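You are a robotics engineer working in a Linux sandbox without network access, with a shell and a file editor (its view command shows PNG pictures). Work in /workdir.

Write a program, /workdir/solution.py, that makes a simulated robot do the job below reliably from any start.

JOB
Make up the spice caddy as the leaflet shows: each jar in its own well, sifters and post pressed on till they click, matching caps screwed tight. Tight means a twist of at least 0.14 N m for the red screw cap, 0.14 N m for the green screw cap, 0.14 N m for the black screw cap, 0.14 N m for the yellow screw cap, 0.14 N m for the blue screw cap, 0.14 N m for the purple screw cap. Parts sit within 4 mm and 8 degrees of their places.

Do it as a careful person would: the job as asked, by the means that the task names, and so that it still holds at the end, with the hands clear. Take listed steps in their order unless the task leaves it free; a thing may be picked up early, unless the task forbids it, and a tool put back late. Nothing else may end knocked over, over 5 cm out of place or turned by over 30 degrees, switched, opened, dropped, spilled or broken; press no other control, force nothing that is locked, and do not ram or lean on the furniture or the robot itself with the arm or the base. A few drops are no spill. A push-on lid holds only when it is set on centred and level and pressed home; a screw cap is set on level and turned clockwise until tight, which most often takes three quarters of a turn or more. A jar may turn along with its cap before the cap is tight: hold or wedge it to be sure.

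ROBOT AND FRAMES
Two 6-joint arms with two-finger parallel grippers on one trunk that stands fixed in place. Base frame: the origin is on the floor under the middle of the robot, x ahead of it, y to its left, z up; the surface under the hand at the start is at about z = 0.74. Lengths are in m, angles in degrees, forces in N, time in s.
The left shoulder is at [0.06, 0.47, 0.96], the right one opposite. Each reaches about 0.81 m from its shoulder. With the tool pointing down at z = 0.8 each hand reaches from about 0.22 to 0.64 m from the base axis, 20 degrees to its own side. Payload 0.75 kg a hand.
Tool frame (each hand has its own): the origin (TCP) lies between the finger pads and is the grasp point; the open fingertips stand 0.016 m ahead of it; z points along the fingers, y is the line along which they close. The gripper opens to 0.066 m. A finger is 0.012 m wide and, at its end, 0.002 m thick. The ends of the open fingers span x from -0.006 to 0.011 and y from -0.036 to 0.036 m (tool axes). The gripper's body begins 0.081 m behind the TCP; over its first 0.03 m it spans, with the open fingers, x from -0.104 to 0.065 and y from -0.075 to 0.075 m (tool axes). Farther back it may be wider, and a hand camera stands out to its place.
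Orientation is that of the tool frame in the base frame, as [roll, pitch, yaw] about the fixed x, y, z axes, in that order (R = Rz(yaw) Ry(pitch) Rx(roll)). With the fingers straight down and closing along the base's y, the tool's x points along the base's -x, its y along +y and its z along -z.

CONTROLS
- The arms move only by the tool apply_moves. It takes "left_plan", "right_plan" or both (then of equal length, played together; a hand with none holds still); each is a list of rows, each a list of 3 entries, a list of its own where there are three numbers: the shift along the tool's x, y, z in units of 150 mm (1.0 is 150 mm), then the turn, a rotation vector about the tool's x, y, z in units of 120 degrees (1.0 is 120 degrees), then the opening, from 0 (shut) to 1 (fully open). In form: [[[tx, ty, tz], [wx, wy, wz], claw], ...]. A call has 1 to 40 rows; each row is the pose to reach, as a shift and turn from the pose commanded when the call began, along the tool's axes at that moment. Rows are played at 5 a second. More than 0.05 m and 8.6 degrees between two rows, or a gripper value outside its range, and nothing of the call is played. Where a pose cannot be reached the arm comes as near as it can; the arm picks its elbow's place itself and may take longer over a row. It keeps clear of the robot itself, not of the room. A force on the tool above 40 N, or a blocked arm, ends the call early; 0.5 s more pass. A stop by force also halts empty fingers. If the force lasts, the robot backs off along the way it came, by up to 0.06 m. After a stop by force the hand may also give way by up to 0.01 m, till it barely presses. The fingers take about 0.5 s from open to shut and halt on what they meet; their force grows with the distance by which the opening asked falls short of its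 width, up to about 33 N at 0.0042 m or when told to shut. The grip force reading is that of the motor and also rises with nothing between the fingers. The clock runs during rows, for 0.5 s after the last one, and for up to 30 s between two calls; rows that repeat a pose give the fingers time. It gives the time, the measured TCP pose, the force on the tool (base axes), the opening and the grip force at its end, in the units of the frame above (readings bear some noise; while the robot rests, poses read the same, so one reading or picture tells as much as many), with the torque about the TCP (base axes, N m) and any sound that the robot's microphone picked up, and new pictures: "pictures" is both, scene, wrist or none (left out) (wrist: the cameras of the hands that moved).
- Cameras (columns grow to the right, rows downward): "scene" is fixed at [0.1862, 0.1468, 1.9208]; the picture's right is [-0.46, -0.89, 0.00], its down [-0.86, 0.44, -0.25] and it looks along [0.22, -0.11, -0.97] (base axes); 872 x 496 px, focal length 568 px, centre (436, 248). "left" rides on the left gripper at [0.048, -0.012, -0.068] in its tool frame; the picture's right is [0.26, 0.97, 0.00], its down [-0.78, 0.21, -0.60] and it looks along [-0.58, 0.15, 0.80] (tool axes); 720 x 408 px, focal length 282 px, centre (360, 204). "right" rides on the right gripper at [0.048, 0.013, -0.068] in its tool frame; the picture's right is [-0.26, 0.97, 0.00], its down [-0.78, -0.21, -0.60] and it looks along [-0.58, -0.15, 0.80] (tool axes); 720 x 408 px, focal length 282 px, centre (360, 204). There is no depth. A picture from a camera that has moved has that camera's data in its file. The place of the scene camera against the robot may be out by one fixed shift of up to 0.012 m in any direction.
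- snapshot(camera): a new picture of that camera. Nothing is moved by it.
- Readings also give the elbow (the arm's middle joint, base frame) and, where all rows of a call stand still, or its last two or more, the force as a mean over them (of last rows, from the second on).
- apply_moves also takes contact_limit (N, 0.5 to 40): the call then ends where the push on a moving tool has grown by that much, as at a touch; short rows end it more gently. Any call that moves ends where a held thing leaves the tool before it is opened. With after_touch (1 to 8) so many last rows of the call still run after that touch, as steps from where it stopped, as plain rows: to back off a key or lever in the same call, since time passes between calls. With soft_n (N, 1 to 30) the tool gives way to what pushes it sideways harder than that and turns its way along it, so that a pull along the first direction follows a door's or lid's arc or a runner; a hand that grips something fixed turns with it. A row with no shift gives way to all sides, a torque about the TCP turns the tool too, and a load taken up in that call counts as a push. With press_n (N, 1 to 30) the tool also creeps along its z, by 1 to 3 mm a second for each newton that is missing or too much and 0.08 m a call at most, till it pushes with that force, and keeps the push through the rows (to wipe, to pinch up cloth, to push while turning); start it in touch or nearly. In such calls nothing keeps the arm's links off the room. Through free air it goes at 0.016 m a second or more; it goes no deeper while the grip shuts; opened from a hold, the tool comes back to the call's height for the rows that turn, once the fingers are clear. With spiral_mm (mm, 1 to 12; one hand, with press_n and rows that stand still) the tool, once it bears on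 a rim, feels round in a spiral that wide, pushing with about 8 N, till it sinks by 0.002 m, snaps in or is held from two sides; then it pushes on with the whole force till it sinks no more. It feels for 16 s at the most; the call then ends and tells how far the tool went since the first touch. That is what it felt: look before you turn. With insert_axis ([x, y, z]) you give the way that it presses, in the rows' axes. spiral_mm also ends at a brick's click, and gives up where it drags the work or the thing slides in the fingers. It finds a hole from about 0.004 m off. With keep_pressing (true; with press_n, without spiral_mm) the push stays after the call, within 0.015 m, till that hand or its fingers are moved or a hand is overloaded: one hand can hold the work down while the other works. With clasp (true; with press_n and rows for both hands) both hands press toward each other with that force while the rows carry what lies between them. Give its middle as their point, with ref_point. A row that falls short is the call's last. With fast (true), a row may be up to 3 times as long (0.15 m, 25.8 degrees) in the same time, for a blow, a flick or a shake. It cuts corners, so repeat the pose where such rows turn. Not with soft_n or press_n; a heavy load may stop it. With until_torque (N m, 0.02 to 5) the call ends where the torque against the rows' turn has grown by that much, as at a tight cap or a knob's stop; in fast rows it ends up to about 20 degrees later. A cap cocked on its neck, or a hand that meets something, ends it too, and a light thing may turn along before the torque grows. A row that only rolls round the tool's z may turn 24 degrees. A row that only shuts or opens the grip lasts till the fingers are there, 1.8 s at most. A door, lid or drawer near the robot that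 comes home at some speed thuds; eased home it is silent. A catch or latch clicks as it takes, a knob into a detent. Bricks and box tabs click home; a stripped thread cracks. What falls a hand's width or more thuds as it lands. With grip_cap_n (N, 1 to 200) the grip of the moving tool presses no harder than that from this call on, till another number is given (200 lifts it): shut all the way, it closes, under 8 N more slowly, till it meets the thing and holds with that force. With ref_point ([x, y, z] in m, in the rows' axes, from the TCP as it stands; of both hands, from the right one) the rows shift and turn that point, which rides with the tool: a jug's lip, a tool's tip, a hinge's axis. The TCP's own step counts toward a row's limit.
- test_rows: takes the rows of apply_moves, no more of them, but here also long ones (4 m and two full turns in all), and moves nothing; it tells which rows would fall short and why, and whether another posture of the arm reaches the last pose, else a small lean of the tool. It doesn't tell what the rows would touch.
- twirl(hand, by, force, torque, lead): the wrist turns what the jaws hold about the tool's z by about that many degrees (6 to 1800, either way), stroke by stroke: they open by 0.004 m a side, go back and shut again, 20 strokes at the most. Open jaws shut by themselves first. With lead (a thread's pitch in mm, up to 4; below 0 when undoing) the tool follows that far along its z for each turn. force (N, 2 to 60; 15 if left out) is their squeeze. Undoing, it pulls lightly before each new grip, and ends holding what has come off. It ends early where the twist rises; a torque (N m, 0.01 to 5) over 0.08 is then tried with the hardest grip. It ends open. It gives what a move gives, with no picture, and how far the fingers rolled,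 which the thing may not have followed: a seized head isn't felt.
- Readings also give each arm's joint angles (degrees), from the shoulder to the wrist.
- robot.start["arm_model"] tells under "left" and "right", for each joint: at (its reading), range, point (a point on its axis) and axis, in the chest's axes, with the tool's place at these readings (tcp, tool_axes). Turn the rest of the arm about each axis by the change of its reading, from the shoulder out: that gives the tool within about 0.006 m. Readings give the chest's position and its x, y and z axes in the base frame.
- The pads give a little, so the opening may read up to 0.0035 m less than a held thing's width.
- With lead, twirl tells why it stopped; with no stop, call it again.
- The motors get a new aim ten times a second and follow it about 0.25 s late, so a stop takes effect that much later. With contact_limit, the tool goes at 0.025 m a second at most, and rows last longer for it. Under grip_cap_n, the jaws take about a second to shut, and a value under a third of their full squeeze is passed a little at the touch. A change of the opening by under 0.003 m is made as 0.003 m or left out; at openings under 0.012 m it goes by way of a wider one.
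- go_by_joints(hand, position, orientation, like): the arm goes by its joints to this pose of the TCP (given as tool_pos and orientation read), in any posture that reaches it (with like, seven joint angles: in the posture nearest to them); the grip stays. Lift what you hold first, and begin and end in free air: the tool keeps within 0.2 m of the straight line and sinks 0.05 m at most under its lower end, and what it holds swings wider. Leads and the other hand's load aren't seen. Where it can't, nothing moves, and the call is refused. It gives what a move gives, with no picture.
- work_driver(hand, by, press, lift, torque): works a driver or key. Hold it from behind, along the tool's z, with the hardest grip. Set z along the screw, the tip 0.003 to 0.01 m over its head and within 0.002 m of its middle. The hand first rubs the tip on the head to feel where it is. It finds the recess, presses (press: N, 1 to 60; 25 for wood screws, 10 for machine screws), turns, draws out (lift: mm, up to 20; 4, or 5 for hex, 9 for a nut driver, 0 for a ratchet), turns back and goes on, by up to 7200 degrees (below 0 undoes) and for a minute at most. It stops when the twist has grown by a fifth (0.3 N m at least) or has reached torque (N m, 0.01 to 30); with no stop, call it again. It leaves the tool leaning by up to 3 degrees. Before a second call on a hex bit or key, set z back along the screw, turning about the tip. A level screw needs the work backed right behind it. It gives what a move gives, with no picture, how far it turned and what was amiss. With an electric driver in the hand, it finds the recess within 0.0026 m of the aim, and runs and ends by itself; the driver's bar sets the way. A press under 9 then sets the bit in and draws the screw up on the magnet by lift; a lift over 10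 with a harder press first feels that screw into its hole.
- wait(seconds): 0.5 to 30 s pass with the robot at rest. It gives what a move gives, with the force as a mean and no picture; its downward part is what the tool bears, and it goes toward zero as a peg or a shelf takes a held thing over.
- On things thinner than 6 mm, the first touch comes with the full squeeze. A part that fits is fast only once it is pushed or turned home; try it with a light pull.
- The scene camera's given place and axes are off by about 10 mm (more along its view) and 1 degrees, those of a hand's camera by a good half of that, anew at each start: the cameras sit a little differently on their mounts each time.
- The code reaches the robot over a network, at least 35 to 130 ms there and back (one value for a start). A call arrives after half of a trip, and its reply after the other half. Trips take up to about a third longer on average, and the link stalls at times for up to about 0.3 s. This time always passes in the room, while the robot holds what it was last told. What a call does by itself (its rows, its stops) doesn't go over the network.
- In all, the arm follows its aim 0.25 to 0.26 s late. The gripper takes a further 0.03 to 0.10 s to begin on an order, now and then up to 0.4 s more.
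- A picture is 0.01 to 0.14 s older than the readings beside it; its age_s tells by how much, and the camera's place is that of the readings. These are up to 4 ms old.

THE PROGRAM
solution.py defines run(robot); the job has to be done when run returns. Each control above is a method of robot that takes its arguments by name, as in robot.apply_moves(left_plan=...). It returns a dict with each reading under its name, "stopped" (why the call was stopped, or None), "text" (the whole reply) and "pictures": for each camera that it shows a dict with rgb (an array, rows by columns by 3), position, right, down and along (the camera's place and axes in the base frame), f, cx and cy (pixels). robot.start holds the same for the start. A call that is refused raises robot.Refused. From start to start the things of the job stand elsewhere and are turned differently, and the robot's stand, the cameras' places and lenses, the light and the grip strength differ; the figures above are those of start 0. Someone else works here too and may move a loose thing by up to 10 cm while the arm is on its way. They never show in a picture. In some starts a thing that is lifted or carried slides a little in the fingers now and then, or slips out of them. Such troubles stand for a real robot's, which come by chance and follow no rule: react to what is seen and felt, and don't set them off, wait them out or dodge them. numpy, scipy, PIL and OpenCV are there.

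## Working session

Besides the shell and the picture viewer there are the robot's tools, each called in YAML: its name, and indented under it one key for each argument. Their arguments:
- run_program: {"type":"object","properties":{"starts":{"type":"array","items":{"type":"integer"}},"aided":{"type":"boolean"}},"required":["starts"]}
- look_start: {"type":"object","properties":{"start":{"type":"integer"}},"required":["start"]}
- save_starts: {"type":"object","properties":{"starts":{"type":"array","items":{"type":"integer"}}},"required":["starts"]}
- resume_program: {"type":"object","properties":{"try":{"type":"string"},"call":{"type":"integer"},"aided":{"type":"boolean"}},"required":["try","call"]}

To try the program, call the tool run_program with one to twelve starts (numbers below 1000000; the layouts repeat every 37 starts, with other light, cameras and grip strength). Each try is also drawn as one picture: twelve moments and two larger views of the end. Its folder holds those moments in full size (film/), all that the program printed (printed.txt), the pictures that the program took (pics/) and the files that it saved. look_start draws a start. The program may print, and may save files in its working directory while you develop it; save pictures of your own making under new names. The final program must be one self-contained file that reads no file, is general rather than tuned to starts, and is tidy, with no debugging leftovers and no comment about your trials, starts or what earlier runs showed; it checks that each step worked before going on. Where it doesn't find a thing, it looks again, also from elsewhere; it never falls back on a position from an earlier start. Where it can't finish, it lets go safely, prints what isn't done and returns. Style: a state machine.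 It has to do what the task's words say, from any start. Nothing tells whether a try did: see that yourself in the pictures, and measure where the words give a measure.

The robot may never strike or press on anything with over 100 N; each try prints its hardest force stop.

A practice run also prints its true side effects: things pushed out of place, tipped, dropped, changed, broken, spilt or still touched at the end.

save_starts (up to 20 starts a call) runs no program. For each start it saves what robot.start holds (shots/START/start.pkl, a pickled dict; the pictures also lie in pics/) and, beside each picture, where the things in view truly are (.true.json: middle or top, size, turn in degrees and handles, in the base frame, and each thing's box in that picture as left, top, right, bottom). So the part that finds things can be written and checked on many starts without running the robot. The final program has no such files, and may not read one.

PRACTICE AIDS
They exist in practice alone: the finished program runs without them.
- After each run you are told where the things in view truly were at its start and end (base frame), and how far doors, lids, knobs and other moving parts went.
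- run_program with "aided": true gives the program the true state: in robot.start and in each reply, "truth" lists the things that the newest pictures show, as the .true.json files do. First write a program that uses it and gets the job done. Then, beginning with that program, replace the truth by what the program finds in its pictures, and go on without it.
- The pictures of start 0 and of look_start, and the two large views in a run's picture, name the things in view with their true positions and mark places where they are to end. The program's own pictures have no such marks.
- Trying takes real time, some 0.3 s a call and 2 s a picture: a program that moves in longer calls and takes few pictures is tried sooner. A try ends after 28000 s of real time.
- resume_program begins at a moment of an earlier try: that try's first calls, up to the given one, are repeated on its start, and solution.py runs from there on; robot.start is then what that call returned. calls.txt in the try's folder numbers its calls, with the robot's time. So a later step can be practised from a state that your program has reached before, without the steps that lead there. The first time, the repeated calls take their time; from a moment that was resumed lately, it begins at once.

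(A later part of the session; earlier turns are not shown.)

```bash
cd /workdir && cat src/c_fit.py | sed -n 1,413p
```

```text
# ---------------------------------------------------------------- what the parts look like

# Type size of each spice's name, in mm.
TYPE_SIZE = {"caddy": dict(zip(SPICES, (13.17, 13.12, 9.85, 11.92, 13.46, 10.9))),
             "jar": dict(zip(SPICES, (8.95, 11.48, 5.94, 7.1, 8.35, 6.53))),
             "cap": dict(zip(SPICES, (9.25, 11.22, 6.27, 7.61, 8.78, 7.0)))}
LABEL_HEIGHT, LABEL_HALF, LABEL_OUT, CADDY_LABEL_ROW = 0.058, (0.0175, 0.012), 0.0224, 0.083
PROFILES = {"sifter": ((0, .0186), (.001, .0189), (.0108, .0189), (SIFTER_TOP, .0181)),
            "cap": ((0, .0226), (.001, .023), (.024, .023), (CAP_TOP, .0227)),
            "post": POST_PROFILE,
            "neck": ((JAR_BODY, .019), (.0955, .019), (.096, .0165), (JAR_TOP, .0165))}
HEIGHTS = {"caddy": CADDY_TOP, "jar": JAR_TOP, "sifter": SIFTER_TOP, "cap": CAP_TOP, "post": POST_TOP}


def print_at(origin, across, down, pitch):
    """The map from a stencil's (x, y, 1) to points of a part."""
    return np.c_[np.r_[across, 0] * pitch, np.r_[down, 0] * pitch, np.r_[origin, 1]]


@lru_cache(None)
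def prints_of(kind, name):
    """The words on a part and their places; a part without a name is known by its outline alone."""
    flat = (1, 0, 0), (0, -1, 0)
    if kind == "caddy":
        return [(spice, print_at((well[0], np.sign(well[1]) * CADDY_LABEL_ROW, CADDY_TOP), *flat,
                                 TYPE_SIZE[kind][spice] / 2e4)) for spice, well in WELLS.items()]
    if not name:
        return []
    if kind == "jar":
        front = print_at((0, -LABEL_OUT, LABEL_HEIGHT), (1, 0, 0), -UP, TYPE_SIZE[kind][name] / 2e4)
        return [(name, frame(turn(2, k * np.pi / 2)) @ front) for k in range(4)]
    if kind == "cap":
        return [(name, print_at(UP * (CAP_TOP + 0.0007), *flat, TYPE_SIZE[kind][name] / 2e4))]
    return [(DOTS, print_at(UP * (SIFTER_TOP + 0.0005), *flat, 0.001))]


def label_outline(eye):
    """Points and tangents along the borders of those of a jar's labels that face the eye."""
    along = np.linspace(-0.8, 0.8, 7)
    spots = np.r_[grid(along, (-1, 1)), grid((-1, 1), along[::2])] * LABEL_HALF
    points = np.c_[spots[:, 0], np.full(len(spots), -LABEL_OUT), spots[:, 1] + LABEL_HEIGHT]
    tangents = np.eye(3)[[0] * 14 + [2] * 8]
    faces = turn(2, np.arange(4) * np.pi / 2)
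    faces = faces[(unit(eye - faces @ (0, -LABEL_OUT, LABEL_HEIGHT)) * faces[:, :, 1]).sum(1) < -0.25]
    return [(v @ faces.transpose(0, 2, 1)).reshape(-1, 3) for v in (points, tangents)]


def turned_outline(profile, eye):
    """Points and tangents of the visible contour of a part that is round about its z."""
    (z, r), domed = np.array(profile).T, profile is POST_PROFILE
    bearing, distance = np.arctan2(eye[1], eye[0]), np.hypot(eye[0], eye[1]) + 1e-9
    run = np.r_[0, np.cumsum(np.hypot(np.diff(z), np.diff(r)))]
    heights = np.interp(np.arange(0.002, run[-1] - 0.001, 0.004), run, z)
    radii, slopes = np.interp(heights, z, r), (np.diff(r) / np.diff(z))[np.searchsorted(z, heights) - 1]
    grazing = (radii + slopes * (eye[2] - heights)) / distance
    side = abs(grazing) < 0.98
    points, tangents = [], []
    for sign in (1, -1):
        out = turn(2, bearing + sign * np.arccos(grazing[side]))[:, :, 0]
        points.append(out * radii[side, None] + UP * heights[side, None])
        tangents.append(out * slopes[side, None] + UP)
    around = turn(2, np.arange(32) * np.pi / 16)
    rings = np.zeros((32, len(z)), bool)
    rings[:, 0], rings[:, -1] = True, not domed
    facing = (around[:, :2, 0] @ eye[:2])[:, None] > r[1:] + np.diff(r) / np.diff(z) * (eye[2] - z[1:])
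    rings[:, 1:-1] = np.diff(facing, axis=1) & domed
    rings[:, 1] |= domed and distance < 0.4 * eye[2]
    at, k = rings.nonzero()
    points.append(around[at, :, 0] * r[k, None] + UP * z[k, None])
    tangents.append(around[at, :, 1])
    points, tangents = np.concatenate(points), np.concatenate(tangents)
    rays = points[:, None] + unit(eye - points)[:, None] * np.geomspace(0.002, 0.16, 24)[:, None]
    inside = norm(rays[..., :2], axis=2) < np.interp(rays[..., 2], z, r, 0, 0) - 0.0001
    return points[~inside.any(1)], tangents[~inside.any(1)]


def outline_of(kind, eye):
    """Points and tangents of those edges of a part that show clearly from the eye."""
    points, tangents = turned_outline(PROFILES["neck" if kind == "jar" else kind], eye)
    beyond = unit(points[:, :2]) @ unit(eye[:2]) < 0.3
    if kind == "jar":
        return [np.r_[a, b[beyond & (points[:, 2] > 0.09)]] for a, b in zip(label_outline(eye), (points, tangents))]
    clear = beyond | (points[:, 2] < SIFTER_TOP) | (kind != "sifter") | (eye[2] < SIFTER_TOP)
    return points[clear], tangents[clear]


@lru_cache(None)
def hull_of(kind):
    """Points spread over a part's surface."""
    if kind == "caddy":
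        points = grid(np.linspace(-1, 1, 17), np.linspace(-1, 1, 13), (0.15, 1))
        return points[abs(points[:, :2]).max(1) == 1] * np.r_[CADDY_HALF, CADDY_TOP]
    if kind == "leaflet":
        return grid((0,), (-1.05, 1.05), (0, 2)) * (0, *LEAFLET_HALF[::-1]) @ turn(1, LEAFLET_LEAN).T
    if kind == "jar":
        body = grid((-1, 0, 1), (-1, 0, 1), np.linspace(0, 1, 4)) * (JAR_HALF, JAR_HALF, JAR_BODY)
        return np.r_[body, hull_of("neck")]
    z, r = np.array(PROFILES[kind]).T
    heights = np.linspace(z[0], z[-1], 2 + int((z[-1] - z[0]) / 0.012))
    around = turn(2, np.arange(12) * np.pi / 6)[:, :, 0]
    return np.concatenate([around * np.interp(h, z, r) + UP * h for h in heights])


def centre_of(kind, pose):
    return carry(pose, UP * HEIGHTS[kind] / 2)


def end_for_end(kind, pose):
    """A pose, and the same with the part the other way round."""
    return np.array([pose, pose @ frame(turn(0, np.pi), UP * HEIGHTS[kind])])


def on_its_side(kind):
    """The pose of a part that lies on the origin, its top toward -x."""
    return frame(turn(1, -np.pi / 2), UP * hull_of(kind)[:, 0].max()) @ shift(z=-HEIGHTS[kind] / 2)


def floor_of(kind, pose):
    """The height of a part's lowest point above the table."""
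    return carry(pose, hull_of(kind))[..., 2].min(-1) - TABLE


# ---------------------------------------------------------------- views and pose fitting

FINGER_SECTIONS = ((0.016, -0.004, 0.008, 0.003), (0.0, -0.012, 0.012, 0.010),
                   (-0.02, -0.02, 0.02, 0.02), (-0.04, -0.026, 0.024, 0.03),
                   (-0.055, -0.03, 0.027, 0.034), (-0.08, -0.03, 0.027, 0.036))
EDGE_WEIGHT, GLOSS_WITHIN, GLOSS_GAIN = 0.35, 0.098, 0.3
LINEAR = np.float32((np.arange(256) / 255) ** 2.2)


class View:
    """A hand camera's picture, with the arm's readings at the time."""

    def __init__(self, arm, picture):
        self.arm, self.read, self.width = arm, arm.read, arm.width
        self.rgb = np.ascontiguousarray(picture["rgb"], np.uint8)
        self.lens = np.array([[picture["f"], 0, picture["cx"] - 0.5],
                              [0, picture["f"], picture["cy"] - 0.5], [0, 0, 1]])
        self.grey = LINEAR[self.rgb] @ np.float32([0.3, 0.45, 0.25])
        self.words = self.dots = None
        self.place()

    def place(self):
        """Works out where the camera was, and which pixels the fingers leave free."""
        self.tool = self.arm.tool_at(self.read)
        self.camera = self.tool @ self.arm.mount
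        self.free = np.zeros(self.grey.shape, np.uint8)
        self.free[2:-2, 2:-2] = 1
        for sign in (1, -1):
            self.mask([(x, sign * (self.width / 2 + y), z) for z, *xs, thick in FINGER_SECTIONS
                       for x in xs for y in (0, 1.3 * thick)])

    def mask(self, points):
        """Leaves out what is hidden behind the hull of points that ride with the tool."""
        cv2.fillConvexPoly(self.free, cv2.convexHull(np.int32(self.project(inv(self.arm.mount), points))), 0)

    def project(self, in_camera, points):
        points = carry(in_camera, points)
        return points[..., :2] / np.maximum(points[..., 2:], 0.004) * self.lens[0, 0] + self.lens[:2, 2]

    def rays(self, pixels):
        return np.c_[pixels, np.ones(len(pixels))] @ (self.camera[:3, :3] @ inv(self.lens)).T

    def shows(self, pixels):
        x, y = np.int32(np.clip(pixels, 0, np.array(self.free.shape[::-1]) - 1)).T
        return self.free[y, x] > 0


class Evidence:
    """Demands on a part's pose from one view: each point is to project onto a line."""

    def __init__(self, view, pose):
        self.view, self.in_camera, self.rows = view, inv(view.camera) @ pose, np.zeros((0, 8))
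        self.prints = self.prints_due = self.edges = self.edges_due = 0

    def add(self, points, normals, pixels, weight, turned=False):
        """Points of a turned contour stay where they are when the part spins."""
        each = np.ones(len(points))
        rows = np.c_[points, normals, (normals * pixels).sum(1), weight * each, turned * each]
        self.rows = np.r_[self.rows, rows]

    @property
    def telling(self):
        return self.prints > 0.3 or self.edges > max(12, 0.5 * self.edges_due)

    def of_prints(self):
        self.rows = self.rows[self.rows[:, 6] > EDGE_WEIGHT]
        return self

    def linearised(self, in_camera):
        """Weighted misses, and their change with a twist of the part in the camera's frame."""
        points, normals, lines, weights, turned = np.split(self.rows, (3, 5, 6, 7), axis=1)
        points = np.where(turned, points @ turn(2, yaw_of(inv(self.in_camera) @ in_camera)), points)
        misses = (normals * self.view.project(in_camera, points)).sum(1) - lines[:, 0]
        p = carry(in_camera, points)
        scale = self.view.lens[0, 0] / np.maximum(p[:, 2:], 0.004)
        pull = np.c_[normals, -(normals * p[:, :2]).sum(1) / p[:, 2]] * scale
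        weights = weights / np.hypot(0.25, 0.00015 * scale)
        return misses * weights[:, 0], np.c_[np.cross(p, pull), pull] * weights


def match_print(found, name, layout, reach):
    """Looks for a print within reach (px) of its place, if it faces the camera and is large enough."""
    plane = found.in_camera[:3] @ layout
    if plane[2, 2] < 0.03 or unit(np.cross(plane[:, 0], plane[:, 1])) @ unit(plane[:, 2]) < 0.2:
        return
    homography = found.view.lens @ plane
    ends = mapped(homography, [(0, 0), (1, 0), (0, 1)])
    stretch = norm(inv((ends[1:] - ends[0]).T), axis=1)
    if stretch[0] < (1.6 if name == DOTS else 4) and stretch[1] < (1.6 if name == DOTS else 5):
        margin = np.int32(np.clip(stretch * reach, 3, 40))
        (match_dots if name == DOTS else match_word)(found, name, layout, homography, margin)


def match_word(found, name, layout, homography, margin):
    """Measures where each half of a word is, as it is seen or else with its shading evened out."""
    view, half = found.view, stencil(name)[1]
    part = half - (half[0] // 2, 0)
    spots = [s for s in (part - half, half - part)
             if view.shows(mapped(homography, s + grid((-.9, 0, .9), (-.9, .9)) * part)).all()]
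    if not spots:
        return
    found.prints_due += len(spots) / 2
    model = as_seen(name, homography)
    pairs = [(cut_out(view.grey, homography @ slide(*spot), part + margin), cut_out(model, slide(*half + spot), part))
             for spot in spots]
    maps = [cv2.matchTemplate(window, piece, cv2.TM_CCOEFF_NORMED) for window, piece in pairs]
    for k, (window, piece) in enumerate(pairs):
        if maps[k].max() < 0.8:
            evened = window / ground_of(window, name), piece - ground_of(piece, name)
            maps[k] = max(maps[k], cv2.matchTemplate(*evened, cv2.TM_CCOEFF_NORMED), key=np.max)
    score, common = peak_of(sum(cv2.dilate(m, None) + m for m in maps) / (2 * len(maps)))
    corner = np.maximum(np.int32(np.round(common)) - 3, 0)
    for spot, scores in zip(spots, maps):
        best, at = peak_of(scores[corner[1]:corner[1] + 7, corner[0]:corner[0] + 7])
        if min(score, best) > 0.62:
            pixel = mapped(homography, spot + corner + at - margin)
            found.add([(layout @ np.r_[spot, 1])[:3]] * 2, np.eye(2), np.array([pixel] * 2), 1.0)
            found.prints += min(1.0, (best - 0.55) / 0.3) / 2


def match_dots(found, name, layout, homography, margin):
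    """Measures where each of the sifter's holes is, however it is spun."""
    view, margin = found.view, margin.max()
    if not view.shows(mapped(homography, DOT_SPOTS * 1.25)).all():
        return
    found.prints_due += 1
    tries = []
    for spin in turn(2, DOT_SPINS):
        window = dark_spots(cut_out(view.grey, homography @ spin, stencil(name)[1] + margin))
        model = dark_spots(as_seen(name, homography @ spin))
        score, at = peak_of(cv2.matchTemplate(window, model, cv2.TM_CCOEFF_NORMED))
        tries.append((score, mapped(spin, DOT_SPOTS + at - margin)))
    score, spots = max(tries, key=by_cost)
    if score < 0.6:
        return
    cells = grid(np.arange(-6, 7), np.arange(-6, 7)) / 2
    for _ in range(3):
        patches = cv2.remap(view.grey, np.float32(mapped(homography, spots[:, None] + cells)), None, cv2.INTER_LINEAR)
        dark = np.maximum(0, 0.9 * np.percentile(patches, 70, 1)[:, None] - patches) * (norm(cells, axis=1) < 2.95)
        spots = spots + dark @ cells / (dark.sum(1)[:, None] + 1e-9)
    spin = turn(2, np.angle(np.vdot(DOT_SPOTS @ (1, 1j), spots @ (1, 1j))))
    points = np.c_[DOT_SPOTS, np.ones(9)] @ (layout[:3] @ spin).T
    found.add(np.repeat(points, 2, 0), np.tile(np.eye(2), (9, 1)), np.repeat(mapped(homography, spots), 2, 0), 1.5)
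    found.prints += min(1.0, (score - 0.5) / 0.3)


def colour_steps(colour):
    """How sharply the colour changes along each search line; hue counts more than shade."""
    change = (colour[:, 4:] - colour[:, :-4]) / (colour.mean(1, keepdims=True) + 0.02)
    return norm(change - 0.5 * change.mean(2, keepdims=True), axis=2)


def redness_steps(colour):
    """How sharply each search line leaves the post's red wood, going outward."""
    redness = cv2.GaussianBlur(np.log((colour[..., 0] + 0.002) / (colour[..., 1] + 0.002)), (7, 1), 1.3)
    wood = np.clip((redness - np.percentile(redness, 75) + 0.3) / 0.2, 0, 1)
    drop = np.maximum(redness[:, :-4] - redness[:, 4:], 0) * np.pad(wood, ((0, 0), (2, 0)), "edge")[:, :-6]
    return 0.25 * np.log1p(drop / 0.1)


def match_edges(found, kind, reach):
    view, in_camera = found.view, found.in_camera
    points, tangents = outline_of(kind, inv(in_camera)[:3, 3])
    pixels = view.project(in_camera, points)
    along = unit(view.project(in_camera, points + 1e-4 * tangents) - pixels)
    outward = pixels - view.project(in_camera, UP * np.clip(points, 0.012, HEIGHTS[kind] - 0.012))
    normals = along[:, ::-1] * (1, -1)
    normals[(normals * outward).sum(1) < 0] *= -1
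    seen = view.shows(pixels + 4 * normals) & view.shows(pixels - 4 * normals)
    if not seen.any():
        return
    points, pixels, along, normals = points[seen], pixels[seen], along[seen], normals[seen]
    steps = np.arange(-reach - 2, reach + 2.1, 0.5)
    line = pixels[:, None] + normals[:, None] * steps[:, None]
    colour = sum(LINEAR[cv2.remap(view.rgb, np.float32(line + along[:, None] * aside), None,
                                  cv2.INTER_LINEAR, borderMode=cv2.BORDER_REPLICATE)]
                 for aside in (-1.5, -0.5, 0.5, 1.5)) / 4
    strength, steps = colour_steps(colour), steps[2:-2]
    if kind == "post":
        glossy = carry(in_camera, points)[:, 2:] < GLOSS_WITHIN
        strength = np.where(glossy, GLOSS_GAIN * np.log1p(strength / 0.3),
                            redness_steps(colour) + 0.1 * np.log1p(strength / 0.1))
    peaks = (strength[:, 1:-1] >= strength[:, 2:]) & (strength[:, 1:-1] > strength[:, :-2])
    best = 1 + (peaks * strength[:, 1:-1] * np.exp(-0.5 * (steps[1:-1] / reach) ** 2)).argmax(1)
    before, top, after = (strength[np.arange(len(best)), best + k] for k in (-1, 0, 1))
    good = peaks.any(1) & (top > 0.09)
    offsets = steps[best] + 0.25 * (before - after) / np.minimum(before + after - 2 * top, -1e-6)
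    found.add(points[good], normals[good], (pixels + normals * offsets[:, None])[good], EDGE_WEIGHT,
              kind != "jar" or points[good, 2] > JAR_BODY)
    close = abs(offsets) < max(1.2, 0.0006 * view.lens[0, 0] / max(centre_of(kind, in_camera)[2], 0.05))
    found.edges += (np.minimum(1, top / 0.2) * good * close).sum()
    found.edges_due += len(good)


def evidence_of(view, kind, name, pose, reach):
    """Looks for a part's prints and outline within reach (mm) of where the pose puts them."""
    found = Evidence(view, pose)
    if kind != "caddy" and not view.shows(view.project(found.in_camera, hull_of(kind))).any():
        return found
    depth = max(centre_of(kind, found.in_camera)[2], 0.12 if kind == "caddy" else 0.07)
    pixels = max(2, round(reach * 0.001 * view.lens[0, 0] / depth))
    for word, layout in prints_of(kind, name):
        match_print(found, word, layout, pixels)
    if kind != "caddy" and (not name or (reach <= 4 and (found.prints or not found.prints_due))):
        match_edges(found, kind, pixels)
    return found


def adjoint(pose):
    rotation = pose[:3, :3]
    return np.block([[rotation, np.zeros((3, 3))], [np.cross(pose[:3, 3], rotation.T).T, rotation]])


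# How far a pose may be from its prior: three turns (rad) and three shifts (m).
LOOSE = np.array([0.15, 0.15, 0.3, 0.02, 0.02, 0.02])
FLAT = np.array([1e-4, 1e-4, 0.3, 0.02, 0.02, 1e-5])
RESTING = np.array([0.02, 0.02, 0.2, 0.01, 0.01, 0.0015])
HELD = np.array([0.02, 0.15, 0.06, 0.004, 0.001, 0.004])


def solve_pose(evidence, pose, prior, axes, spread, slack=1.0):
    """The pose that suits the evidence and lies within spread of the prior in the frame axes."""
    evidence = [e for e in evidence if len(e.rows)]
    for _ in range(3):
        lhs = np.diag(spread ** -2.0)
        rhs = -lhs @ to_twist(inv(axes) @ pose @ inv(prior) @ axes)
        for e in evidence:
            misses, slopes = e.linearised(inv(e.view.camera) @ pose)
            slopes = slopes @ adjoint(inv(e.view.camera) @ axes)
            trusted = slopes.T / (1 + (misses / (1.5 * slack)) ** 2)
            lhs, rhs = lhs + trusted @ slopes, rhs - trusted @ misses
        pose = axes @ from_twist(np.linalg.solve(lhs, rhs)) @ inv(axes) @ pose
    return pose


class Fit:
    """A part's pose, refined against some views, and how well they bear it out."""

    def __init__(self, views, kind, name, prior, reaches=(5, 3, 2), spread=LOOSE, axes=None):
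        if axes is None:
            axes = frame(origin=centre_of(kind, prior))
        self.kind, self.name, self.pose = kind, name, prior
        for reach in reaches:
            self.evidence = [evidence_of(v, kind, name, self.pose, reach) for v in views]
            self.pose = solve_pose(self.evidence, self.pose, prior, axes, spread, reach / 2)
        self.prints, self.prints_due, self.edges, self.edges_due = np.sum(
            [(0, 0, 0, 0)] + [(e.prints, e.prints_due, e.edges, e.edges_due) for e in self.evidence], 0)
        self.witnesses, self.moved = sum(e.telling for e in self.evidence), norm((self.pose - prior)[:3, 3])
        self.outline = self.edges / (self.edges_due + 5)
        self.support = self.prints + (self.edges - 0.3 * self.edges_due) / 20


def best_fit(views, part, priors, reach, spread, axes=None):
    """The fit from that one of several priors which the views bear out best."""
    fits = [Fit(views, part.kind, part.name, prior, (reach, min(reach, 4), 2, 2), spread, axes) for prior in priors]
    return max(fits, key=by_support)


def calibrate(arms, poses, sightings):
    """Adjusts the arms' errors and the parts' poses together; the first pose is the caddy's.

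    sightings holds pairs of an index into poses and the evidence of one view.
    """
    size = len(ERROR_SPREAD)
    first = {arm: size * i for i, arm in enumerate(arms)}
    spread = np.r_[np.tile(ERROR_SPREAD, len(arms)), FLAT * 10, np.tile(LOOSE, len(poses) - 1)]
    for slack in (30, 8, 3, 1.5, 1.5):
        lhs, rhs, cameras = np.diag(spread ** -2.0), np.zeros(len(spread)), {}
        rhs[:size * len(arms)] = np.concatenate([-arm.errors / ERROR_SPREAD ** 2 for arm in arms])
        for index, e in sightings:
            arm = e.view.arm
            if e.view not in cameras:
                camera = arm.camera_at(e.view.read, arm.errors)
                cameras[e.view] = camera, np.transpose(
                    [to_twist(inv(arm.camera_at(e.view.read, arm.errors + step)) @ camera) * 1e5
                     for step in np.eye(size) * 1e-5])
            camera, by_errors = cameras[e.view]
            misses, slopes = e.linearised(inv(camera) @ poses[index])
            slopes = slopes @ np.c_[by_errors, adjoint(inv(camera) @ frame(origin=poses[index][:3, 3]))]
            trusted = slopes.T / (1 + (misses / slack) ** 2)
            at = np.r_[first[arm] + np.arange(size), size * len(arms) + 6 * index + np.arange(6)]
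            lhs[np.ix_(at, at)] += trusted @ slopes
            rhs[at] -= trusted @ misses
        step = np.linalg.solve(lhs, rhs)
        for arm in arms:
            arm.errors = arm.errors + step[first[arm]:first[arm] + size]
        poses = [frame(from_rotvec(v[:3]) @ pose[:3, :3], pose[:3, 3] + v[3:])
                 for pose, v in zip(poses, step[size * len(arms):].reshape(-1, 6))]
    return poses
```

```bash
cd /workdir && cat dev/cs.py dev/u1.py dev/u2.py dev/u3.py dev/u4.py dev/ed.py; ls dev runs | head -150
```

```text
"""offline access to the fit cases of runs"""
import pickle,sys,time,glob,re,json
from types import SimpleNamespace as NS
sys.path.insert(0,'/workdir/dev')
from mont import mont
D=lambda *a:0
for f in sorted(glob.glob('/workdir/src/*.py')): exec(compile(open(f).read(),f,'exec'))
np.set_printoptions(suppress=True,linewidth=200)
ST=pickle.load(open('/workdir/shots/0/start.pkl','rb'));COL=dict(zip(SPICES,'purple blue yellow black green red'.split()))
def mkarm(side,errors,given):
    a=Arm.__new__(Arm);a.side,a.shoulder,a.errors,a.given_mount,a.blur,a.held,a.claw,a.shunned=side,SHOULDERS[side],errors,given,.8,None,1,[];a.wedging=False;return a
class Run:
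    def __init__(s,d):
        s.d=d;x=pickle.load(open(f'/workdir/runs/{d}/dump.pkl','rb'));s.x=x;s.cases,s.replies,s.rooms=x['cases'],x['replies'],x['rooms'];s.off={}
        s.files=sorted(glob.glob(f'/workdir/runs/{d}/pics/*t.json'),key=lambda f:int(f.split('/')[-1].split('_')[0]));s.num=np.array([int(f.split('/')[-1].split('_')[0]) for f in s.files])
        s.keys=np.array([j['position']+j['along']+j['right'] for f in s.files for j in [json.load(open(f))]])
    def match(s,n,side,read,given):
        C=forward(side,read)@given;e=abs(s.keys-np.r_[C[:3,3],C[:3,2],C[:3,0]])@np.repeat([1,.1,.1],3)+1e-6*abs(s.num-n);return e.argmin(),e.min()
    def pic(s,*a): return cv2.imread(s.files[s.match(*a)[0]][:-4]+'png')[...,::-1]
    def view(s,v):
        n,side,read,width,err,given,K,free=v;a=mkarm(side,err,given);a.read,a.width=read,width
        o=View(a,dict(rgb=s.pic(n,side,read,given),f=K[0,0],cx=K[0,2]+.5,cy=K[1,2]+.5));o.n=n
        if free is not None: o.free=cv2.imdecode(free,0)
        return o
    def views(s,c): return [s.view(v) for v in c['views']]
    def span(s,a,b):
        ref={v[1]:v for c in s.cases for v in c['views']};out=[];T={}
        for side in ref:
            arm=mkarm(side,0,0);arm.sounds='';rd=[]
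            for r in s.replies: arm.note(r);rd.append((arm.read,arm.width))
            C=forward(side,np.array([x[0] for x in rd]))@ref[side][5];T[side]=rd,np.c_[C[:,:3,3],C[:,:3,2],C[:,:3,0]]
        for k,f in enumerate(s.files):
            side='left' if 'left' in f else 'right';rd,K=T[side];e=abs(K-s.keys[k])@np.repeat([1,.1,.1],3);e[s.num[k]:]=9;n=e.argmin()+1
            if s.num[k] and a<=n<=b: out.append(s.view((n,side,*rd[n-1],*ref[side][4:7],None)))
        return out
    def room(s,n):
        d=[x for x in s.rooms if x['n']<=n][-1];arms=[mkarm(h,a['errors'],a['given_mount']) for h,a in zip(('right','left'),d['arms'])];r=Room(arms[1])
        for a in arms: a.sounds='';a.note(s.replies[n-1])
        for p,v in zip((r.caddy,r.leaflet,*r.loose),d['parts']): vars(p).update(v)
        (r.front,r.wall),r.pads=d['edges'],[Part('pad',pose=p) for p in d['pads']];return r,arms
    def truth(s,c,pose):
        kind,name=c['kind'],c['name'];key={'caddy':'spice caddy','jar':f'square {name.lower()} jar','sifter':'sifter','post':'post'}.get(kind) or COL[name]+' screw cap'
        p=carry(pose,UP*.029) if kind=='caddy' else centre_of(kind,pose);ts=[t for t in s.replies[c['views'][-1][0]-1].get('truth',[]) if key in t['name']]
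        t=min(ts,key=lambda t:norm(t['centre']-p),default=None)
        return (p-t['centre'],t) if t and norm(p-t['centre'])<.012 else (None,None)
    def fit(s,c,views=None,**k):
        c=dict(c,**k);return best_fit(views or s.views(c),NS(**c),c['priors'],c['reach'],c['spread'],c['axes'])
def crop(v,pose,kind,size=300,half=None,text='',ev=None):
    C=inv(v.camera)@pose;c=v.project(C,[UP*HEIGHTS[kind]/2])[0];r=min(260,(half or max(HEIGHTS[kind]*.62,.03))*282/carry(C,UP*HEIGHTS[kind]/2)[2]);k=size/2/r
    A=np.array([[k,0,size/2-k*c[0]],[0,k,size/2-k*c[1]]]);im=cv2.warpAffine(v.rgb[...,::-1],A,(size,size),flags=cv2.INTER_CUBIC)
    im=np.uint8(np.clip(im*(230/max(60,np.percentile(im,99))),0,255))
    if kind!='caddy':
        for p in v.project(C,outline_of(kind,inv(C)[:3,3])[0])@A[:,:2].T+A[:,2]: cv2.circle(im,(round(p[0]),round(p[1])),1,(0,255,0),-1)
    cv2.putText(im,text,(3,14),0,.45,(0,255,255));return im
def foreign(R,d,a,b,side='left',width=.066):
    """views from the pictures a..b of a log-less run d, with the calibration of the logged run R of the same start"""
    v=[v for c in R.cases for v in c['views'] if v[1]==side][-1];out=[];num=lambda f:int(f.split('/')[-1].split('_')[0])
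    for f in sorted(glob.glob(f'/workdir/runs/{d}/pics/*_{side}.json'),key=num):
        if a<=num(f)<=b:
            j=json.load(open(f));u,_,w=np.linalg.svd(np.c_[j['right'],j['down'],j['along']]);arm=mkarm(side,v[4],v[5])
            arm.read,arm.width=inverse(side,frame(u@w,j['position'])@inv(v[5])),width
            o=View(arm,dict(j,rgb=cv2.imread(f[:-4]+'png')[...,::-1]));o.n=num(f);out.append(o)
    return out
def show(f): return 'p%.1f/%.1f o%.2f/%d w%d %s t%.1f yaw%.0f'%(f.prints,f.prints_due,f.outline,f.edges_due,f.witnesses,centre_of(f.kind,f.pose).round(4),tilt_of(f.pose),deg(yaw_of(f.pose)))
exec(open('/workdir/dev/cs.py').read())
R=Run('039_start428');room,arms=R.room(1005)
V=foreign(R,'038_start428',1178,1215)
seat=room.seat_of(room.part('cap','MUSTARD'));print(seat[:3,3],[v.n for v in V])
cap=Part('cap','MUSTARD')
for v in V:
    print(v.n,[(round(s,2),w,h[:2,2].round()) for s,w,h in read_words(v.grey) if w=='MUSTARD'],[(round(s,2),centre_of('cap',p).round(3)) for s,_,p in guesses_in(v,'cap','MUSTARD') if s>0])
for vs in (V[:2],V[:4],V[6:8],V[6:10]):
    f=best_fit(vs,cap,spun(seat,36),20,LOOSE/3);print([v.n for v in vs],show(f),borne_out(f))
others=[p for p in room.things() if p.kind!='leaflet' and str(p)!='mustard cap']
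print([(str(p),p.centre.round(3)) for p in others if p.name=='MUSTARD'])
f=find_by_print(V,'cap','MUSTARD',others);print(f and show(f))
f=find_by_print(V,'cap','MUSTARD',[p for p in others if p.kind!='sifter']);print(f and show(f))
exec(open('/workdir/dev/cs.py').read())
R=Run('039_start428');room,arms=R.room(1005)
cap=room.part('cap','MUSTARD');sc=Scout(room,arms)
A=foreign(R,'038_start428',1145,1147);H=foreign(R,'038_start428',1155,1162,width=.0443);V=foreign(R,'038_start428',1178,1197)
f=find_by_print(A,'cap','MUSTARD',[]);print('approach',show(f))
ih=inv(H[0].tool)@shift(z=.025)@f.pose
for v in (H[0],H[-1]):
    a=v.arm;a.held,a.in_hand,a.view=cap,ih,lambda:v
    t=time.time();D=lambda *x:print('  ',*[show(y) if isinstance(y,Fit) else y for y in x])
    print(v.n,sc.check_hold(a),time.time()-t);ih=a.in_hand
prior=shift(z=-.034)@H[-1].tool@ih;print(prior.round(3),tilt_of(prior),deg(yaw_of(prior)))
for k in (2,3,4):
    cap.pose=prior;f=best_fit(V[:k],cap,[levelled(prior)],9,LOOSE/3);print(k,show(f),borne_out(f))
exec(open('/workdir/dev/cs.py').read())
R=Run('039_start428');room,arms=R.room(1400)
post=room.part('post','');sc=Scout(room,arms)
A=foreign(R,'038_start428',2126,2130);H=foreign(R,'038_start428',2139,2151,width=.031)
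print([v.n for v in A],[v.n for v in H])
c=[c for c in R.cases if c['kind']=='post'][-1];v=R.views(c)[0];ih=inv(v.tool)@c['pose'];print('ref',v.width,to_twist(ih).round(4))
D=lambda *x:print('  ',*[show(y) if isinstance(y,Fit) else y for y in x])
ims=[]
for v in H:
    a=v.arm;a.held,a.in_hand,a.view=post,ih,lambda:v
    print(v.n,v.tool[:3,3].round(4),round(tilt_of(v.tool),1),end=' ');sc.check_hold(a);ims.append(crop(v,v.tool@a.in_hand,'post',440,text=str(v.n)))
    print('     foot',(v.tool@a.in_hand)[:3,3].round(4),'in hand',a.in_hand[:3,3].round(4))
    if v.n in(2139,2147,2149): ih=a.in_hand
cv2.imwrite('v/q.png',np.vstack([np.hstack(ims[:4]),np.hstack(ims[4:]+[ims[0]*0])]))
print(room.seat_of(post)[:3,3])
import glob,re
n=0
for d in sorted(glob.glob('runs/02[9]_start*')+glob.glob('runs/03[01279]_start*')):
    L=[l.rstrip() for l in open(d+'/log.txt')];k=[i for i,l in enumerate(L) if 'STATE insert post' in l]
    if not k: print(d,'none');continue
    out=[]
    for l in L[k[0]:]:
        if 'hold post' in l:
            o=re.search(r' o(\d\.\d+)',l)[1];v=[float(x) for x in re.search(r'slid \[(.*)\]',l)[1].split()];out.append('o%s p%.1f z%.1f'%(o,v[1],v[5]))
        elif 'tamp' in l or 'TROUBLE' in l: out.append(l.split(' ',2)[2][:30])
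        elif ' press ' in l and 'snap' in l: out.append('snap'+l.split()[3])
    print(d[5:].replace('_start','/'),*out,sep=' | ')
import glob
def sub(f,a,b,n=1):
    f=f if '/' in f else glob.glob(f'/workdir/src/{f}_*.py')[0]
    s=open(f).read();assert s.count(a)>=1 and (n==0 or s.count(a)==n),(f,a,s.count(a));open(f,'w').write(s.replace(a,b))
def cut(f,a,b,new):
    f=f if '/' in f else glob.glob(f'/workdir/src/{f}_*.py')[0]
    s=open(f).read();i=s.index(a);j=s.index(b,i+1) if b else len(s);open(f,'w').write(s[:i]+new+s[j:])
dev:
M1.pkl
W5.pkl
__pycache__
arm0.py
boot.py
cal0.py
cal_6.pkl
collect.py
corr.pkl
cs.py
dry.py
ds.py
e_arm_old.py
ed.py
exp.py
found.pkl
fs.py
g1.py
g2.py
g3.py
g4.py
g5.py
h.py
j1.py
j2.py
j3.py
j4.py
kin0.py
lay.pkl
lay.py
lay2.py
lg.py
lint.py
mont.py
o1.py
p1.py
plot.py
q1.py
q10.py
q11.py
q12.py
q2.py
q3.py
q4.py
q5.py
q6.py
q7.py
q8.py
q9.py
r1.py
r10.py
r11.py
r12.py
r13.py
r14.py
r15.py
r16.py
r17.py
r18.py
r19.py
r2.py
r20.py
r21.py
r22.py
r23.py
r24.py
r25.py
r3.py
r30.py
r31.py
r32.py
r4.py
r5.py
r6.py
r7.py
r8.py
r9.py
rooms.pkl
sheet.py
show.py
sl.py
sm.py
t1.py
t10.py
t11.py
t2.py
t3.py
t4.py
t403.py
t403b.py
t404.py
t405.py
t406.py
t407.py
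t5.py
t6.py
t7.py
t8.py
t9.py
tail.py
tex.pkl
tr.py
tumble.py
u1.py
u2.py
u3.py
u4.py
views.pkl
vs.pkl
w1.py
w2.py
w3.py
w4.py
words.pkl
words_38.pkl
words_39.pkl
words_44.pkl
words_45.pkl
words_46.pkl
words_48.pkl
words_50.pkl
words_54.pkl
words_57.pkl
words_60.pkl

runs:
003_start0
004_start17
004_start19
004_start6
005_start0
005_start37
005_start74
006_start6
007_start6
008_start1
008_start6
009_start6
010_start6
011_start6
012_start6
013_start6
014_start6
015_start38
015_start39
015_start44
015_start45
015_start46
015_start48
```

```bash
cd /workdir && cp -r src src_bak_038 && python3 dev/u4.py | tail -45; cat dev/dry.py; cat dev/tail.py | head -80
```

```text
029/308 | o0.63 p-2.2 z-0.3 | o0.66 p-0.2 z0.1 | snap15
029/309 | o0.69 p0.1 z0.0 | snap15
029/310 | o0.60 p0.1 z-0.1 | snap15
029/311 | o0.63 p0.1 z-0.3 | snap15
030/312 | o0.56 p-0.1 z-0.0 | snap9
030/313 | o0.60 p-0.6 z-0.3 | snap20
030/314 | o0.63 p-0.2 z-0.1
030/315 | o0.57 p-1.8 z-0.6 | o0.50 p-0.2 z-0.1 | snap15
030/316 | o0.64 p0.0 z0.3 | snap9
030/317 | o0.59 p-4.0 z-0.3 | o0.51 p-0.4 z-0.5
030/318 | o0.64 p-10.5 z-1.7 | o0.60 p10.7 z1.7 | o0.58 p-0.2 z0.4 | snap9
030/319 | o0.68 p-0.0 z-0.0 | snap15
030/320 | o0.67 p0.1 z-0.1 | snap15
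030/321 | o0.63 p0.2 z0.4 | snap15
030/322 | o0.67 p-0.0 z-0.1 | snap20
030/323 | o0.61 p0.1 z0.6 | snap15
031/324 | o0.66 p-0.2 z-0.4
031/325 | o0.63 p-0.1 z-0.1
031/326 | o0.63 p-0.0 z-0.3 | snap20
031/327 | o0.58 p-0.5 z-0.3 | snap20
031/328 | o0.60 p-0.4 z-0.0 | snap15
031/329 | o0.60 p-0.4 z-0.1 | snap15
031/330 | o0.68 p0.0 z-0.0 | snap15
031/331 | o0.65 p-0.1 z-0.2 | snap20
031/332 | o0.64 p-0.0 z-0.0 | snap15
031/333 | o0.71 p0.1 z0.4 | snap15
031/334 | o0.72 p0.1 z0.4 | snap20
031/335 | o0.57 p-0.2 z-0.2
032/400 | o0.61 p0.2 z-0.7
032/401 | o0.73 p-3.3 z0.3 | o0.61 p-0.1 z-0.2
032/402 | o0.58 p0.6 z18.0 | o0.62 p0.0 z-5.9 | o0.68 p-0.9 z-12.1 | snap9
032/403 | o0.62 p-3.3 z-0.7 | o0.67 p-0.0 z-0.2 | snap15
032/404 | o0.63 p0.1 z0.1
032/405 | o0.61 p-0.1 z-0.4 | snap15
032/406 | o0.64 p-0.7 z-5.8 | o0.68 p-0.2 z0.0 | snap9
032/407 | o0.64 p-0.2 z-0.3 | o0.68 p2.0 z-0.1
032/408 | o0.64 p0.1 z0.2 | snap15
032/409 | o0.53 p-0.5 z-0.8 | snap20
032/410 | o0.62 p0.3 z0.3
032/411 | o0.72 p-0.1 z-0.2 | snap15
037/414 | o0.64 p-0.0 z0.0 | snap15
037/419 | o0.63 p-0.3 z-0.2 | snap20
037/422 | o0.66 p-0.2 z-0.7 | snap15
039/428 | o0.64 p-0.3 z-0.4 | snap15
039/430 | o0.59 p-0.3 z-0.7 | snap15
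"""python3 dev/dry.py a b [v] : kinematic dry run of the job on made-up layouts"""
import sys,os,traceback as _tb
sys.path.insert(0,'/workdir/dev')
import cs
from cs import *
L=pickle.load(open('/workdir/dev/lay.pkl','rb'))
def origin(r): return shift(round((r['edges'][0]-.245)/.05)*.05+.245,round((r['edges'][1]-.694)/.05)*.05+.694,0)
def pads(r): return sorted(r['pads'],key=lambda p:-p[1,3])
RS=list(L.values())
def gap(a,b):
    return min(distance_to(b.kind,carry(inv(b.pose)@a.pose,hull_of(a.kind))).min(),distance_to(a.kind,carry(inv(a.pose)@b.pose,hull_of(b.kind))).min() if b.kind!='leaflet' else 1)
def fits(room,p,leaning=False):
    h=carry(p.pose,hull_of(p.kind))
    if h[:,1].max()>room.wall or p.centre[0]<room.front+.02 or p.centre[1]<room.wall-TABLE_WIDTH+.02: return False
    for q in room.things([p]):
        flat=max(tilt_of(p.pose),tilt_of(q.pose))<25
        if norm(q.pose[:3,3]-p.pose[:3,3])<.35 and gap(p,q)<(-.002 if leaning and q.kind=='caddy' else -.005 if q.kind=='leaflet' else .017 if flat else .002): return False
    return True
def rest(room,p):
    h=carry(p.pose,hull_of(p.kind));g=room.ground(h)
    if np.ptp(g): return False
    p.pose=shift(z=g[0]-h[:,2].min())@p.pose;return True
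def make(seed,room):
    R=np.random.default_rng(seed);pick=lambda:RS[R.integers(len(RS))]
    o=origin(pick());room.front,room.wall=o[:2,3];rel=lambda r,P:o@inv(origin(r))@P
    while True:
        a,b,c,d=pick(),pick(),pick(),pick()
        room.pads=[Part('pad',pose=rel(a,pads(a)[0])),Part('pad',pose=rel(b,pads(b)[1]))]
        room.caddy.pose=rel(c,c['parts'][0]['pose'])@shift(*R.normal(0,.005,2));room.leaflet.pose=rel(d,d['parts'][1]['pose'])
        rim=carry(room.caddy.pose,hull_of('caddy'))
        if min(distance_to('pad',carry(inv(p.pose),rim)*(1,1,0)).min() for p in room.pads)>.02 and distance_to('leaflet',carry(inv(room.leaflet.pose),rim)).min()>.01: break
    for i,p in sorted(enumerate(room.loose),key=lambda x:(x[1].name!='MUSTARD',x[1].kind!='post')):
        for _ in range(3000):
            r=pick();src=r['parts'][2+i]['pose'];k=p.kind in('sifter','cap');t=tilt_of(src)
            leaning=p.kind=='jar' and 20<t<82 and distance_to('caddy',carry(inv(r['parts'][0]['pose'])@src,hull_of('jar'))).min()<.006
            if leaning:
                p.pose=room.caddy.pose@shift(y=R.normal(0,.02))@inv(r['parts'][0]['pose'])@src
                if abs(carry(inv(room.caddy.pose),p.centre)[1])>.085: continue
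            else:
                p.pose=room.pads[k].pose@inv(pads(r)[k])@src
                if t<3 or abs(t-90)<1.5:
                    c=p.centre;p.pose=shift(*c+np.r_[R.normal(0,.012,2),0])@frame(turn(2,R.uniform(-3.2,3.2) if t<3 else R.normal(0,.25)))@shift(*-c)@p.pose
                    if not rest(room,p): continue
            if fits(room,p,leaning) and (seed<400 or min(norm((p.centre-s)[:2]) for s in SHOULDERS.values())<.723): break
        else: raise RuntimeError('no place')
    return R
class Fake(Arm):
    def __init__(s,robot,side):
        a=RS[0]['arms'][side=='left'];s.robot,s.side,s.shoulder,s.errors,s.given_mount=robot,side,SHOULDERS[side],RS[robot.seed%37]['arms'][side=='left']['errors'],a['given_mount']
        s.claw,s.held,s.in_hand,s.sounds,s.shunned,s.way_back,s.wedging=1.,None,None,'',[],None,False
        s.read=s.joints_for(frame(pointing(0),s.shoulder*(1,.93,1)+(.24,0,.07)));s.aim,s.bias,s.width,s.force,s.inner=s.read,SAG,WIDEST,np.zeros(3),0
    def play(s,aims,**k): s.width=max(s.claw*WIDEST,s.inner if s.claw==0 else 0)
    def follow(s,path,step=0): s.read=s.aim=np.array(path[-1])
    def creep(s,goal,way,point=TCP,**k): s.read=s.aim=s.joints_for(goal);return 0.
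    def press(s,*a): pass
    def view(s): return None
class Eye(Scout):
    def update(s,part,views,spread=0): return NS(evidence=[NS(telling=True)])
    def examine(s,*a,**k): pass
    def check_hold(s,arm): return True
cs.Arm,cs.Scout=Fake,Eye
class Dry(Job):
    def grip(s,goal,width): s.arm.inner=width;Job.grip(s,goal,width)
    def approach(s):
        p=s.part
        if p is s.victim:
            s.victim=None;old=p.pose
            for _ in range(200):
                d=s.R.uniform(.03,.1);p.pose=shift(*turn(2,s.R.uniform(0,7))[:2,0]*d)@levelled(old)
                if rest(s.room,p) and fits(s.room,p): s.note.append(f'moved {p}');return s.choose
            p.pose=old
        return Job.approach(s)
    def insert(s):
        s.hover(HOVER[s.part.kind]);s.lower(0);s.let_go();s.part.pose=s.room.seat_of(s.part)
        if s.part.kind=='cap': s.reach_cap();s.part.pose=shift(z=-.005)@s.part.pose;s.arm.creep(s.round_cap(),-UP);s.let_go()
        s.part.done=True;return s.choose
    def search(s): s.part.failures+=9;return s.choose
def dry(seed,v=False,victims=.0):
    j=Dry(NS(Refused=Trouble,seed=seed));j.mapped=True;j.R=make(seed,j.room);j.note=[];j.victim=j.room.loose[j.R.integers(19)] if j.R.random()<victims else None
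    cs.D=(lambda *a:print(*a)) if v else (lambda *a:0);state=j.choose;tr=[];t0=time.process_time();j.start=[(p,p.pose) for p in j.room.loose]
    while state!=j.finish:
        try:
            if v: print('STATE',state.__name__,j.part,j.arm.side,j.part.pose is not None and j.part.centre.round(3))
            state=state()
        except Exception as e:
            if not isinstance(e,Trouble): _tb.print_exc()
            if v: print('TROUBLE',e)
            tr.append(f'{j.part}: {str(e)[9:30]}');state=j.setback(e)
    bad=[(str(p),(p.centre-(j.room.front,j.room.wall,0)).round(3).tolist(),int(tilt_of(p.pose)),round(min(norm((p.centre-s)[:2]) for s in SHOULDERS.values()),3),p.moves) for p in j.room.loose if not p.done and p.failures+p.moves and p.pose is not None]
    print(seed,'OK ' if all(p.done for p in j.room.loose) else 'BAD',j.rounds,'%.0fs'%(time.process_time()-t0),(float(round(j.room.front,2)),float(round(j.room.wall,2))),*j.note,{k:tr.count(k) for k in tr} or '',bad or '',flush=True);return j
def draw(room,f='/workdir/v/room.png',marks=()):
    im=np.full((620,1100,3),255,np.uint8);P=lambda p:(int(620-p[1]*800),int(760-p[0]*800))
    for s in SHOULDERS.values(): cv2.circle(im,P(s),int(.6*800),(220,220,220));cv2.circle(im,P(s),int(.72*800),(235,235,235))
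    for pad in room.pads: cv2.polylines(im,[np.array([P(c) for c in carry(pad.pose,np.array([[1,1,0],[1,-1,0],[-1,-1,0],[-1,1,0]])*np.r_[PAD_HALF,0])])],True,(150,150,150))
    cv2.line(im,P((room.front,room.wall)),P((room.front,-.6)),(0,0,0));cv2.line(im,P((room.front,room.wall)),P((1,room.wall)),(0,0,0))
    for p in room.things():
        cv2.polylines(im,[cv2.convexHull(np.array([P(c) for c in carry(p.pose,hull_of(p.kind))]))],True,{'jar':(0,0,255),'cap':(0,150,0),'sifter':(255,0,0)}.get(p.kind,(200,0,200)))
        if not p.done and p.name: cv2.putText(im,p.name[:3],P(p.centre+(0,.012,0)),0,.35,(0,0,0))
    for m in marks: cv2.circle(im,P(m),2,(0,160,255),-1)
    cv2.imwrite(f,im)
if __name__=='__main__':
    for seed in range(int(sys.argv[1]),int(sys.argv[2])): dry(seed,'v' in sys.argv,1. if 'p' in sys.argv else 0)


# ======== development harness (not part of the final program)
import pickle as _pk, time as _tm, traceback as _tb, resource as _rs
np.set_printoptions(suppress=True, linewidth=220)
_S = dict(n=0, t=0, truth={}, log=None, cases=[], replies=[], room=None)
_COL = dict(zip(SPICES, 'purple blue yellow black green red'.split()))


def _true(kind, name, pose):
    key = {'caddy': 'spice caddy', 'jar': f'square {name.lower()} jar', 'sifter': 'sifter', 'post': 'post'}.get(kind) or _COL.get(name, '') + ' screw cap'
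    c = carry(pose, UP * .029) if kind == 'caddy' else centre_of(kind, pose)
    ts = [t for t in _S['truth'] if key in t['name']]
    if not ts: return ''
    t = min(ts, key=lambda t: norm(t['centre'] - c))
    return ' err%s tt%d' % (((c - t['centre']) * 1e3).round().astype(int), t['tilt'])


def _fmt(a):
    if isinstance(a, Fit):
        return 'p%.1f/%.1f o%.2f/%d w%d %s t%.1f' % (a.prints, a.prints_due, a.outline, a.edges_due, a.witnesses, centre_of(a.kind, a.pose).round(4), tilt_of(a.pose)) + _true(a.kind, a.name, a.pose) + ' #%d' % getattr(a, 'case', -1)
    if isinstance(a, Room):
        return '\n' + '\n'.join(f'      {p} {p.centre.round(3)} t{tilt_of(p.pose):.0f}' + _true(p.kind, p.name, p.pose) for p in a.things() if p.kind != 'leaflet')
    return str(a)


def D(*a):
    if a[0] == 'TROUBLE': _S['tr'] = _S.get('tr', 0) + 1
    print(_S['n'], '%.0f' % _S['t'], *map(_fmt, a), file=_S['log'], flush=True)


_vinit = View.__init__
def _vi(s, arm, picture):
    _vinit(s, arm, picture); s.n = _S['n']
View.__init__ = _vi
_bf = best_fit
def best_fit(views, part, priors, reach, spread, axes=None):
    f = _bf(views, part, priors, reach, spread, axes); f.case = len(_S['cases'])
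    _S['cases'].append(dict(kind=part.kind, name=part.name, priors=np.array(priors), reach=reach, spread=spread, axes=axes, pose=f.pose,
                            views=[(v.n, v.arm.side, v.read, v.width, v.arm.errors, v.arm.given_mount, v.lens, cv2.imencode('.png', v.free)[1]) for v in views]))
    return f
_jinit = Job.__init__
def _ji(s, robot):
    _jinit(s, robot); _S['job'] = s
Job.__init__ = _ji


class _Rb:
    def __init__(s, r): s.r, s.start, s.Refused = r, r.start, r.Refused
    def apply_moves(s, **k):
        if _tm.time() - _T0 > LIMIT or _S['n'] > STOP or _S.get('tr', 0) > 20: raise TimeoutError('dev limit')
        r = s.r.apply_moves(**k); _S['n'] += 1; _S['t'] = r['time']
        if r.get('truth'): _S['truth'] = r['truth']
        _S['replies'].append({a: b for a, b in r.items() if a not in ('pictures', 'text')})
        if r.get('heard') or r['stopped']: D('   !!', r.get('heard'), r['stopped'])
        return r


def _dump():
    j = _S['job']; r = j.room
    _pk.dump(dict(cases=_S['cases'], replies=_S['replies'], rooms=_S.setdefault('rooms', [])), open('dump.pkl', 'wb'))


_choose = Job.choose
def choose(s):
    r = s.room
    _S.setdefault('rooms', []).append(dict(n=_S['n'], mapped=s.mapped, parts=[dict(vars(p)) for p in (r.caddy, r.leaflet, *r.loose)], edges=(r.front, r.wall), pads=[p.pose for p in r.pads], at_work=[a.side for a in s.scout.at_work],
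                                           arms=[{k: v for k, v in vars(a).items() if k in ('errors', 'given_mount', 'aim', 'bias', 'read', 'claw')} for a in s.arms]))
    _dump()
    return _choose(s)
Job.choose = choose
_run = run
RESUME = None
_T0, LIMIT, STOP = _tm.time(), 5400, 3000


def _restore(s):
    d = [x for x in _pk.load(open(f'/workdir/runs/{RESUME[0]}/dump.pkl', 'rb'))['rooms'] if x['n'] == RESUME[1]][0]; r = s.room
    for p, v in zip((r.caddy, r.leaflet, *r.loose), d['parts']): vars(p).update(v)
    for a, v in zip(s.arms, d['arms']): vars(a).update(v)
```

```bash
cd /workdir && cat runs/038_start430/printed.txt | head -30; ls runs | tail -45 | tr '\n' ' '; grep -h "Setback" runs/038_start*/printed.txt | sort | uniq -c
```

```text
Setback with the paprika jar: stopped in row 5 (left hand): the held thing left the tool
Setback with the paprika jar: the paprika jar is nowhere to be seen
Setback with the paprika jar: the paprika jar is nowhere to be seen
Setback with the onion jar: stopped in row 4 (left hand): the held thing left the tool
Setback with the onion sifter: stopped in row 5 (right hand): the held thing left the tool
Setback with the pepper cap: the pepper cap is not to be seen on its jar
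Setback with the post: stopped in row 9 (left hand): the held thing left the tool
Not done: the paprika jar (the paprika jar is nowhere to be seen)
Not done: the paprika sifter (an earlier step is open)
Not done: the paprika cap (an earlier step is open)
032_start400 032_start401 032_start402 032_start403 032_start404 032_start405 032_start406 032_start407 032_start408 032_start409 032_start410 032_start411 033_start403 034_start403 035_start403 036_start412 036_start413 036_start414 036_start415 036_start416 036_start417 036_start418 036_start419 036_start420 036_start421 036_start422 036_start423 037_start414 037_start419 037_start422 038_start424 038_start425 038_start426 038_start427 038_start428 038_start429 038_start430 038_start431 038_start432 038_start433 038_start434 038_start435 039_start428 039_start430 040_start430       1 Setback with the caddy: the arm fell short
      1 Setback with the mustard cap: the mustard cap is not where it was
      2 Setback with the mustard cap: the mustard cap is nowhere to be seen
      3 Setback with the mustard jar: the mustard jar is not where it was
      1 Setback with the onion cap: the onion cap is not to be seen on its jar
      1 Setback with the onion jar: stopped in row 4 (left hand): the held thing left the tool
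      1 Setback with the onion sifter: stopped in row 5 (right hand): the held thing left the tool
      1 Setback with the onion sifter: the onion sifter is not where it was
      1 Setback with the paprika cap: the paprika cap is not where it was
      1 Setback with the paprika jar: stopped in row 5 (left hand): the held thing left the tool
      1 Setback with the paprika jar: the paprika jar is not where it was
      2 Setback with the paprika jar: the paprika jar is nowhere to be seen
      1 Setback with the pepper cap: the pepper cap is not to be seen on its jar
      1 Setback with the pepper sifter: the pepper sifter is not where it was
      1 Setback with the post: stopped in row 9 (left hand): the held thing left the tool
      1 Setback with the post: the post did not click
      1 Setback with the post: the post is not where it was
      2 Setback with the post: the post is nowhere to be seen
      1 Setback with the salt jar: the salt jar is not where it was
      1 Setback with the salt sifter: there is no way to take the salt sifter
      1 Setback with the thyme sifter: the thyme sifter is not where it was
```

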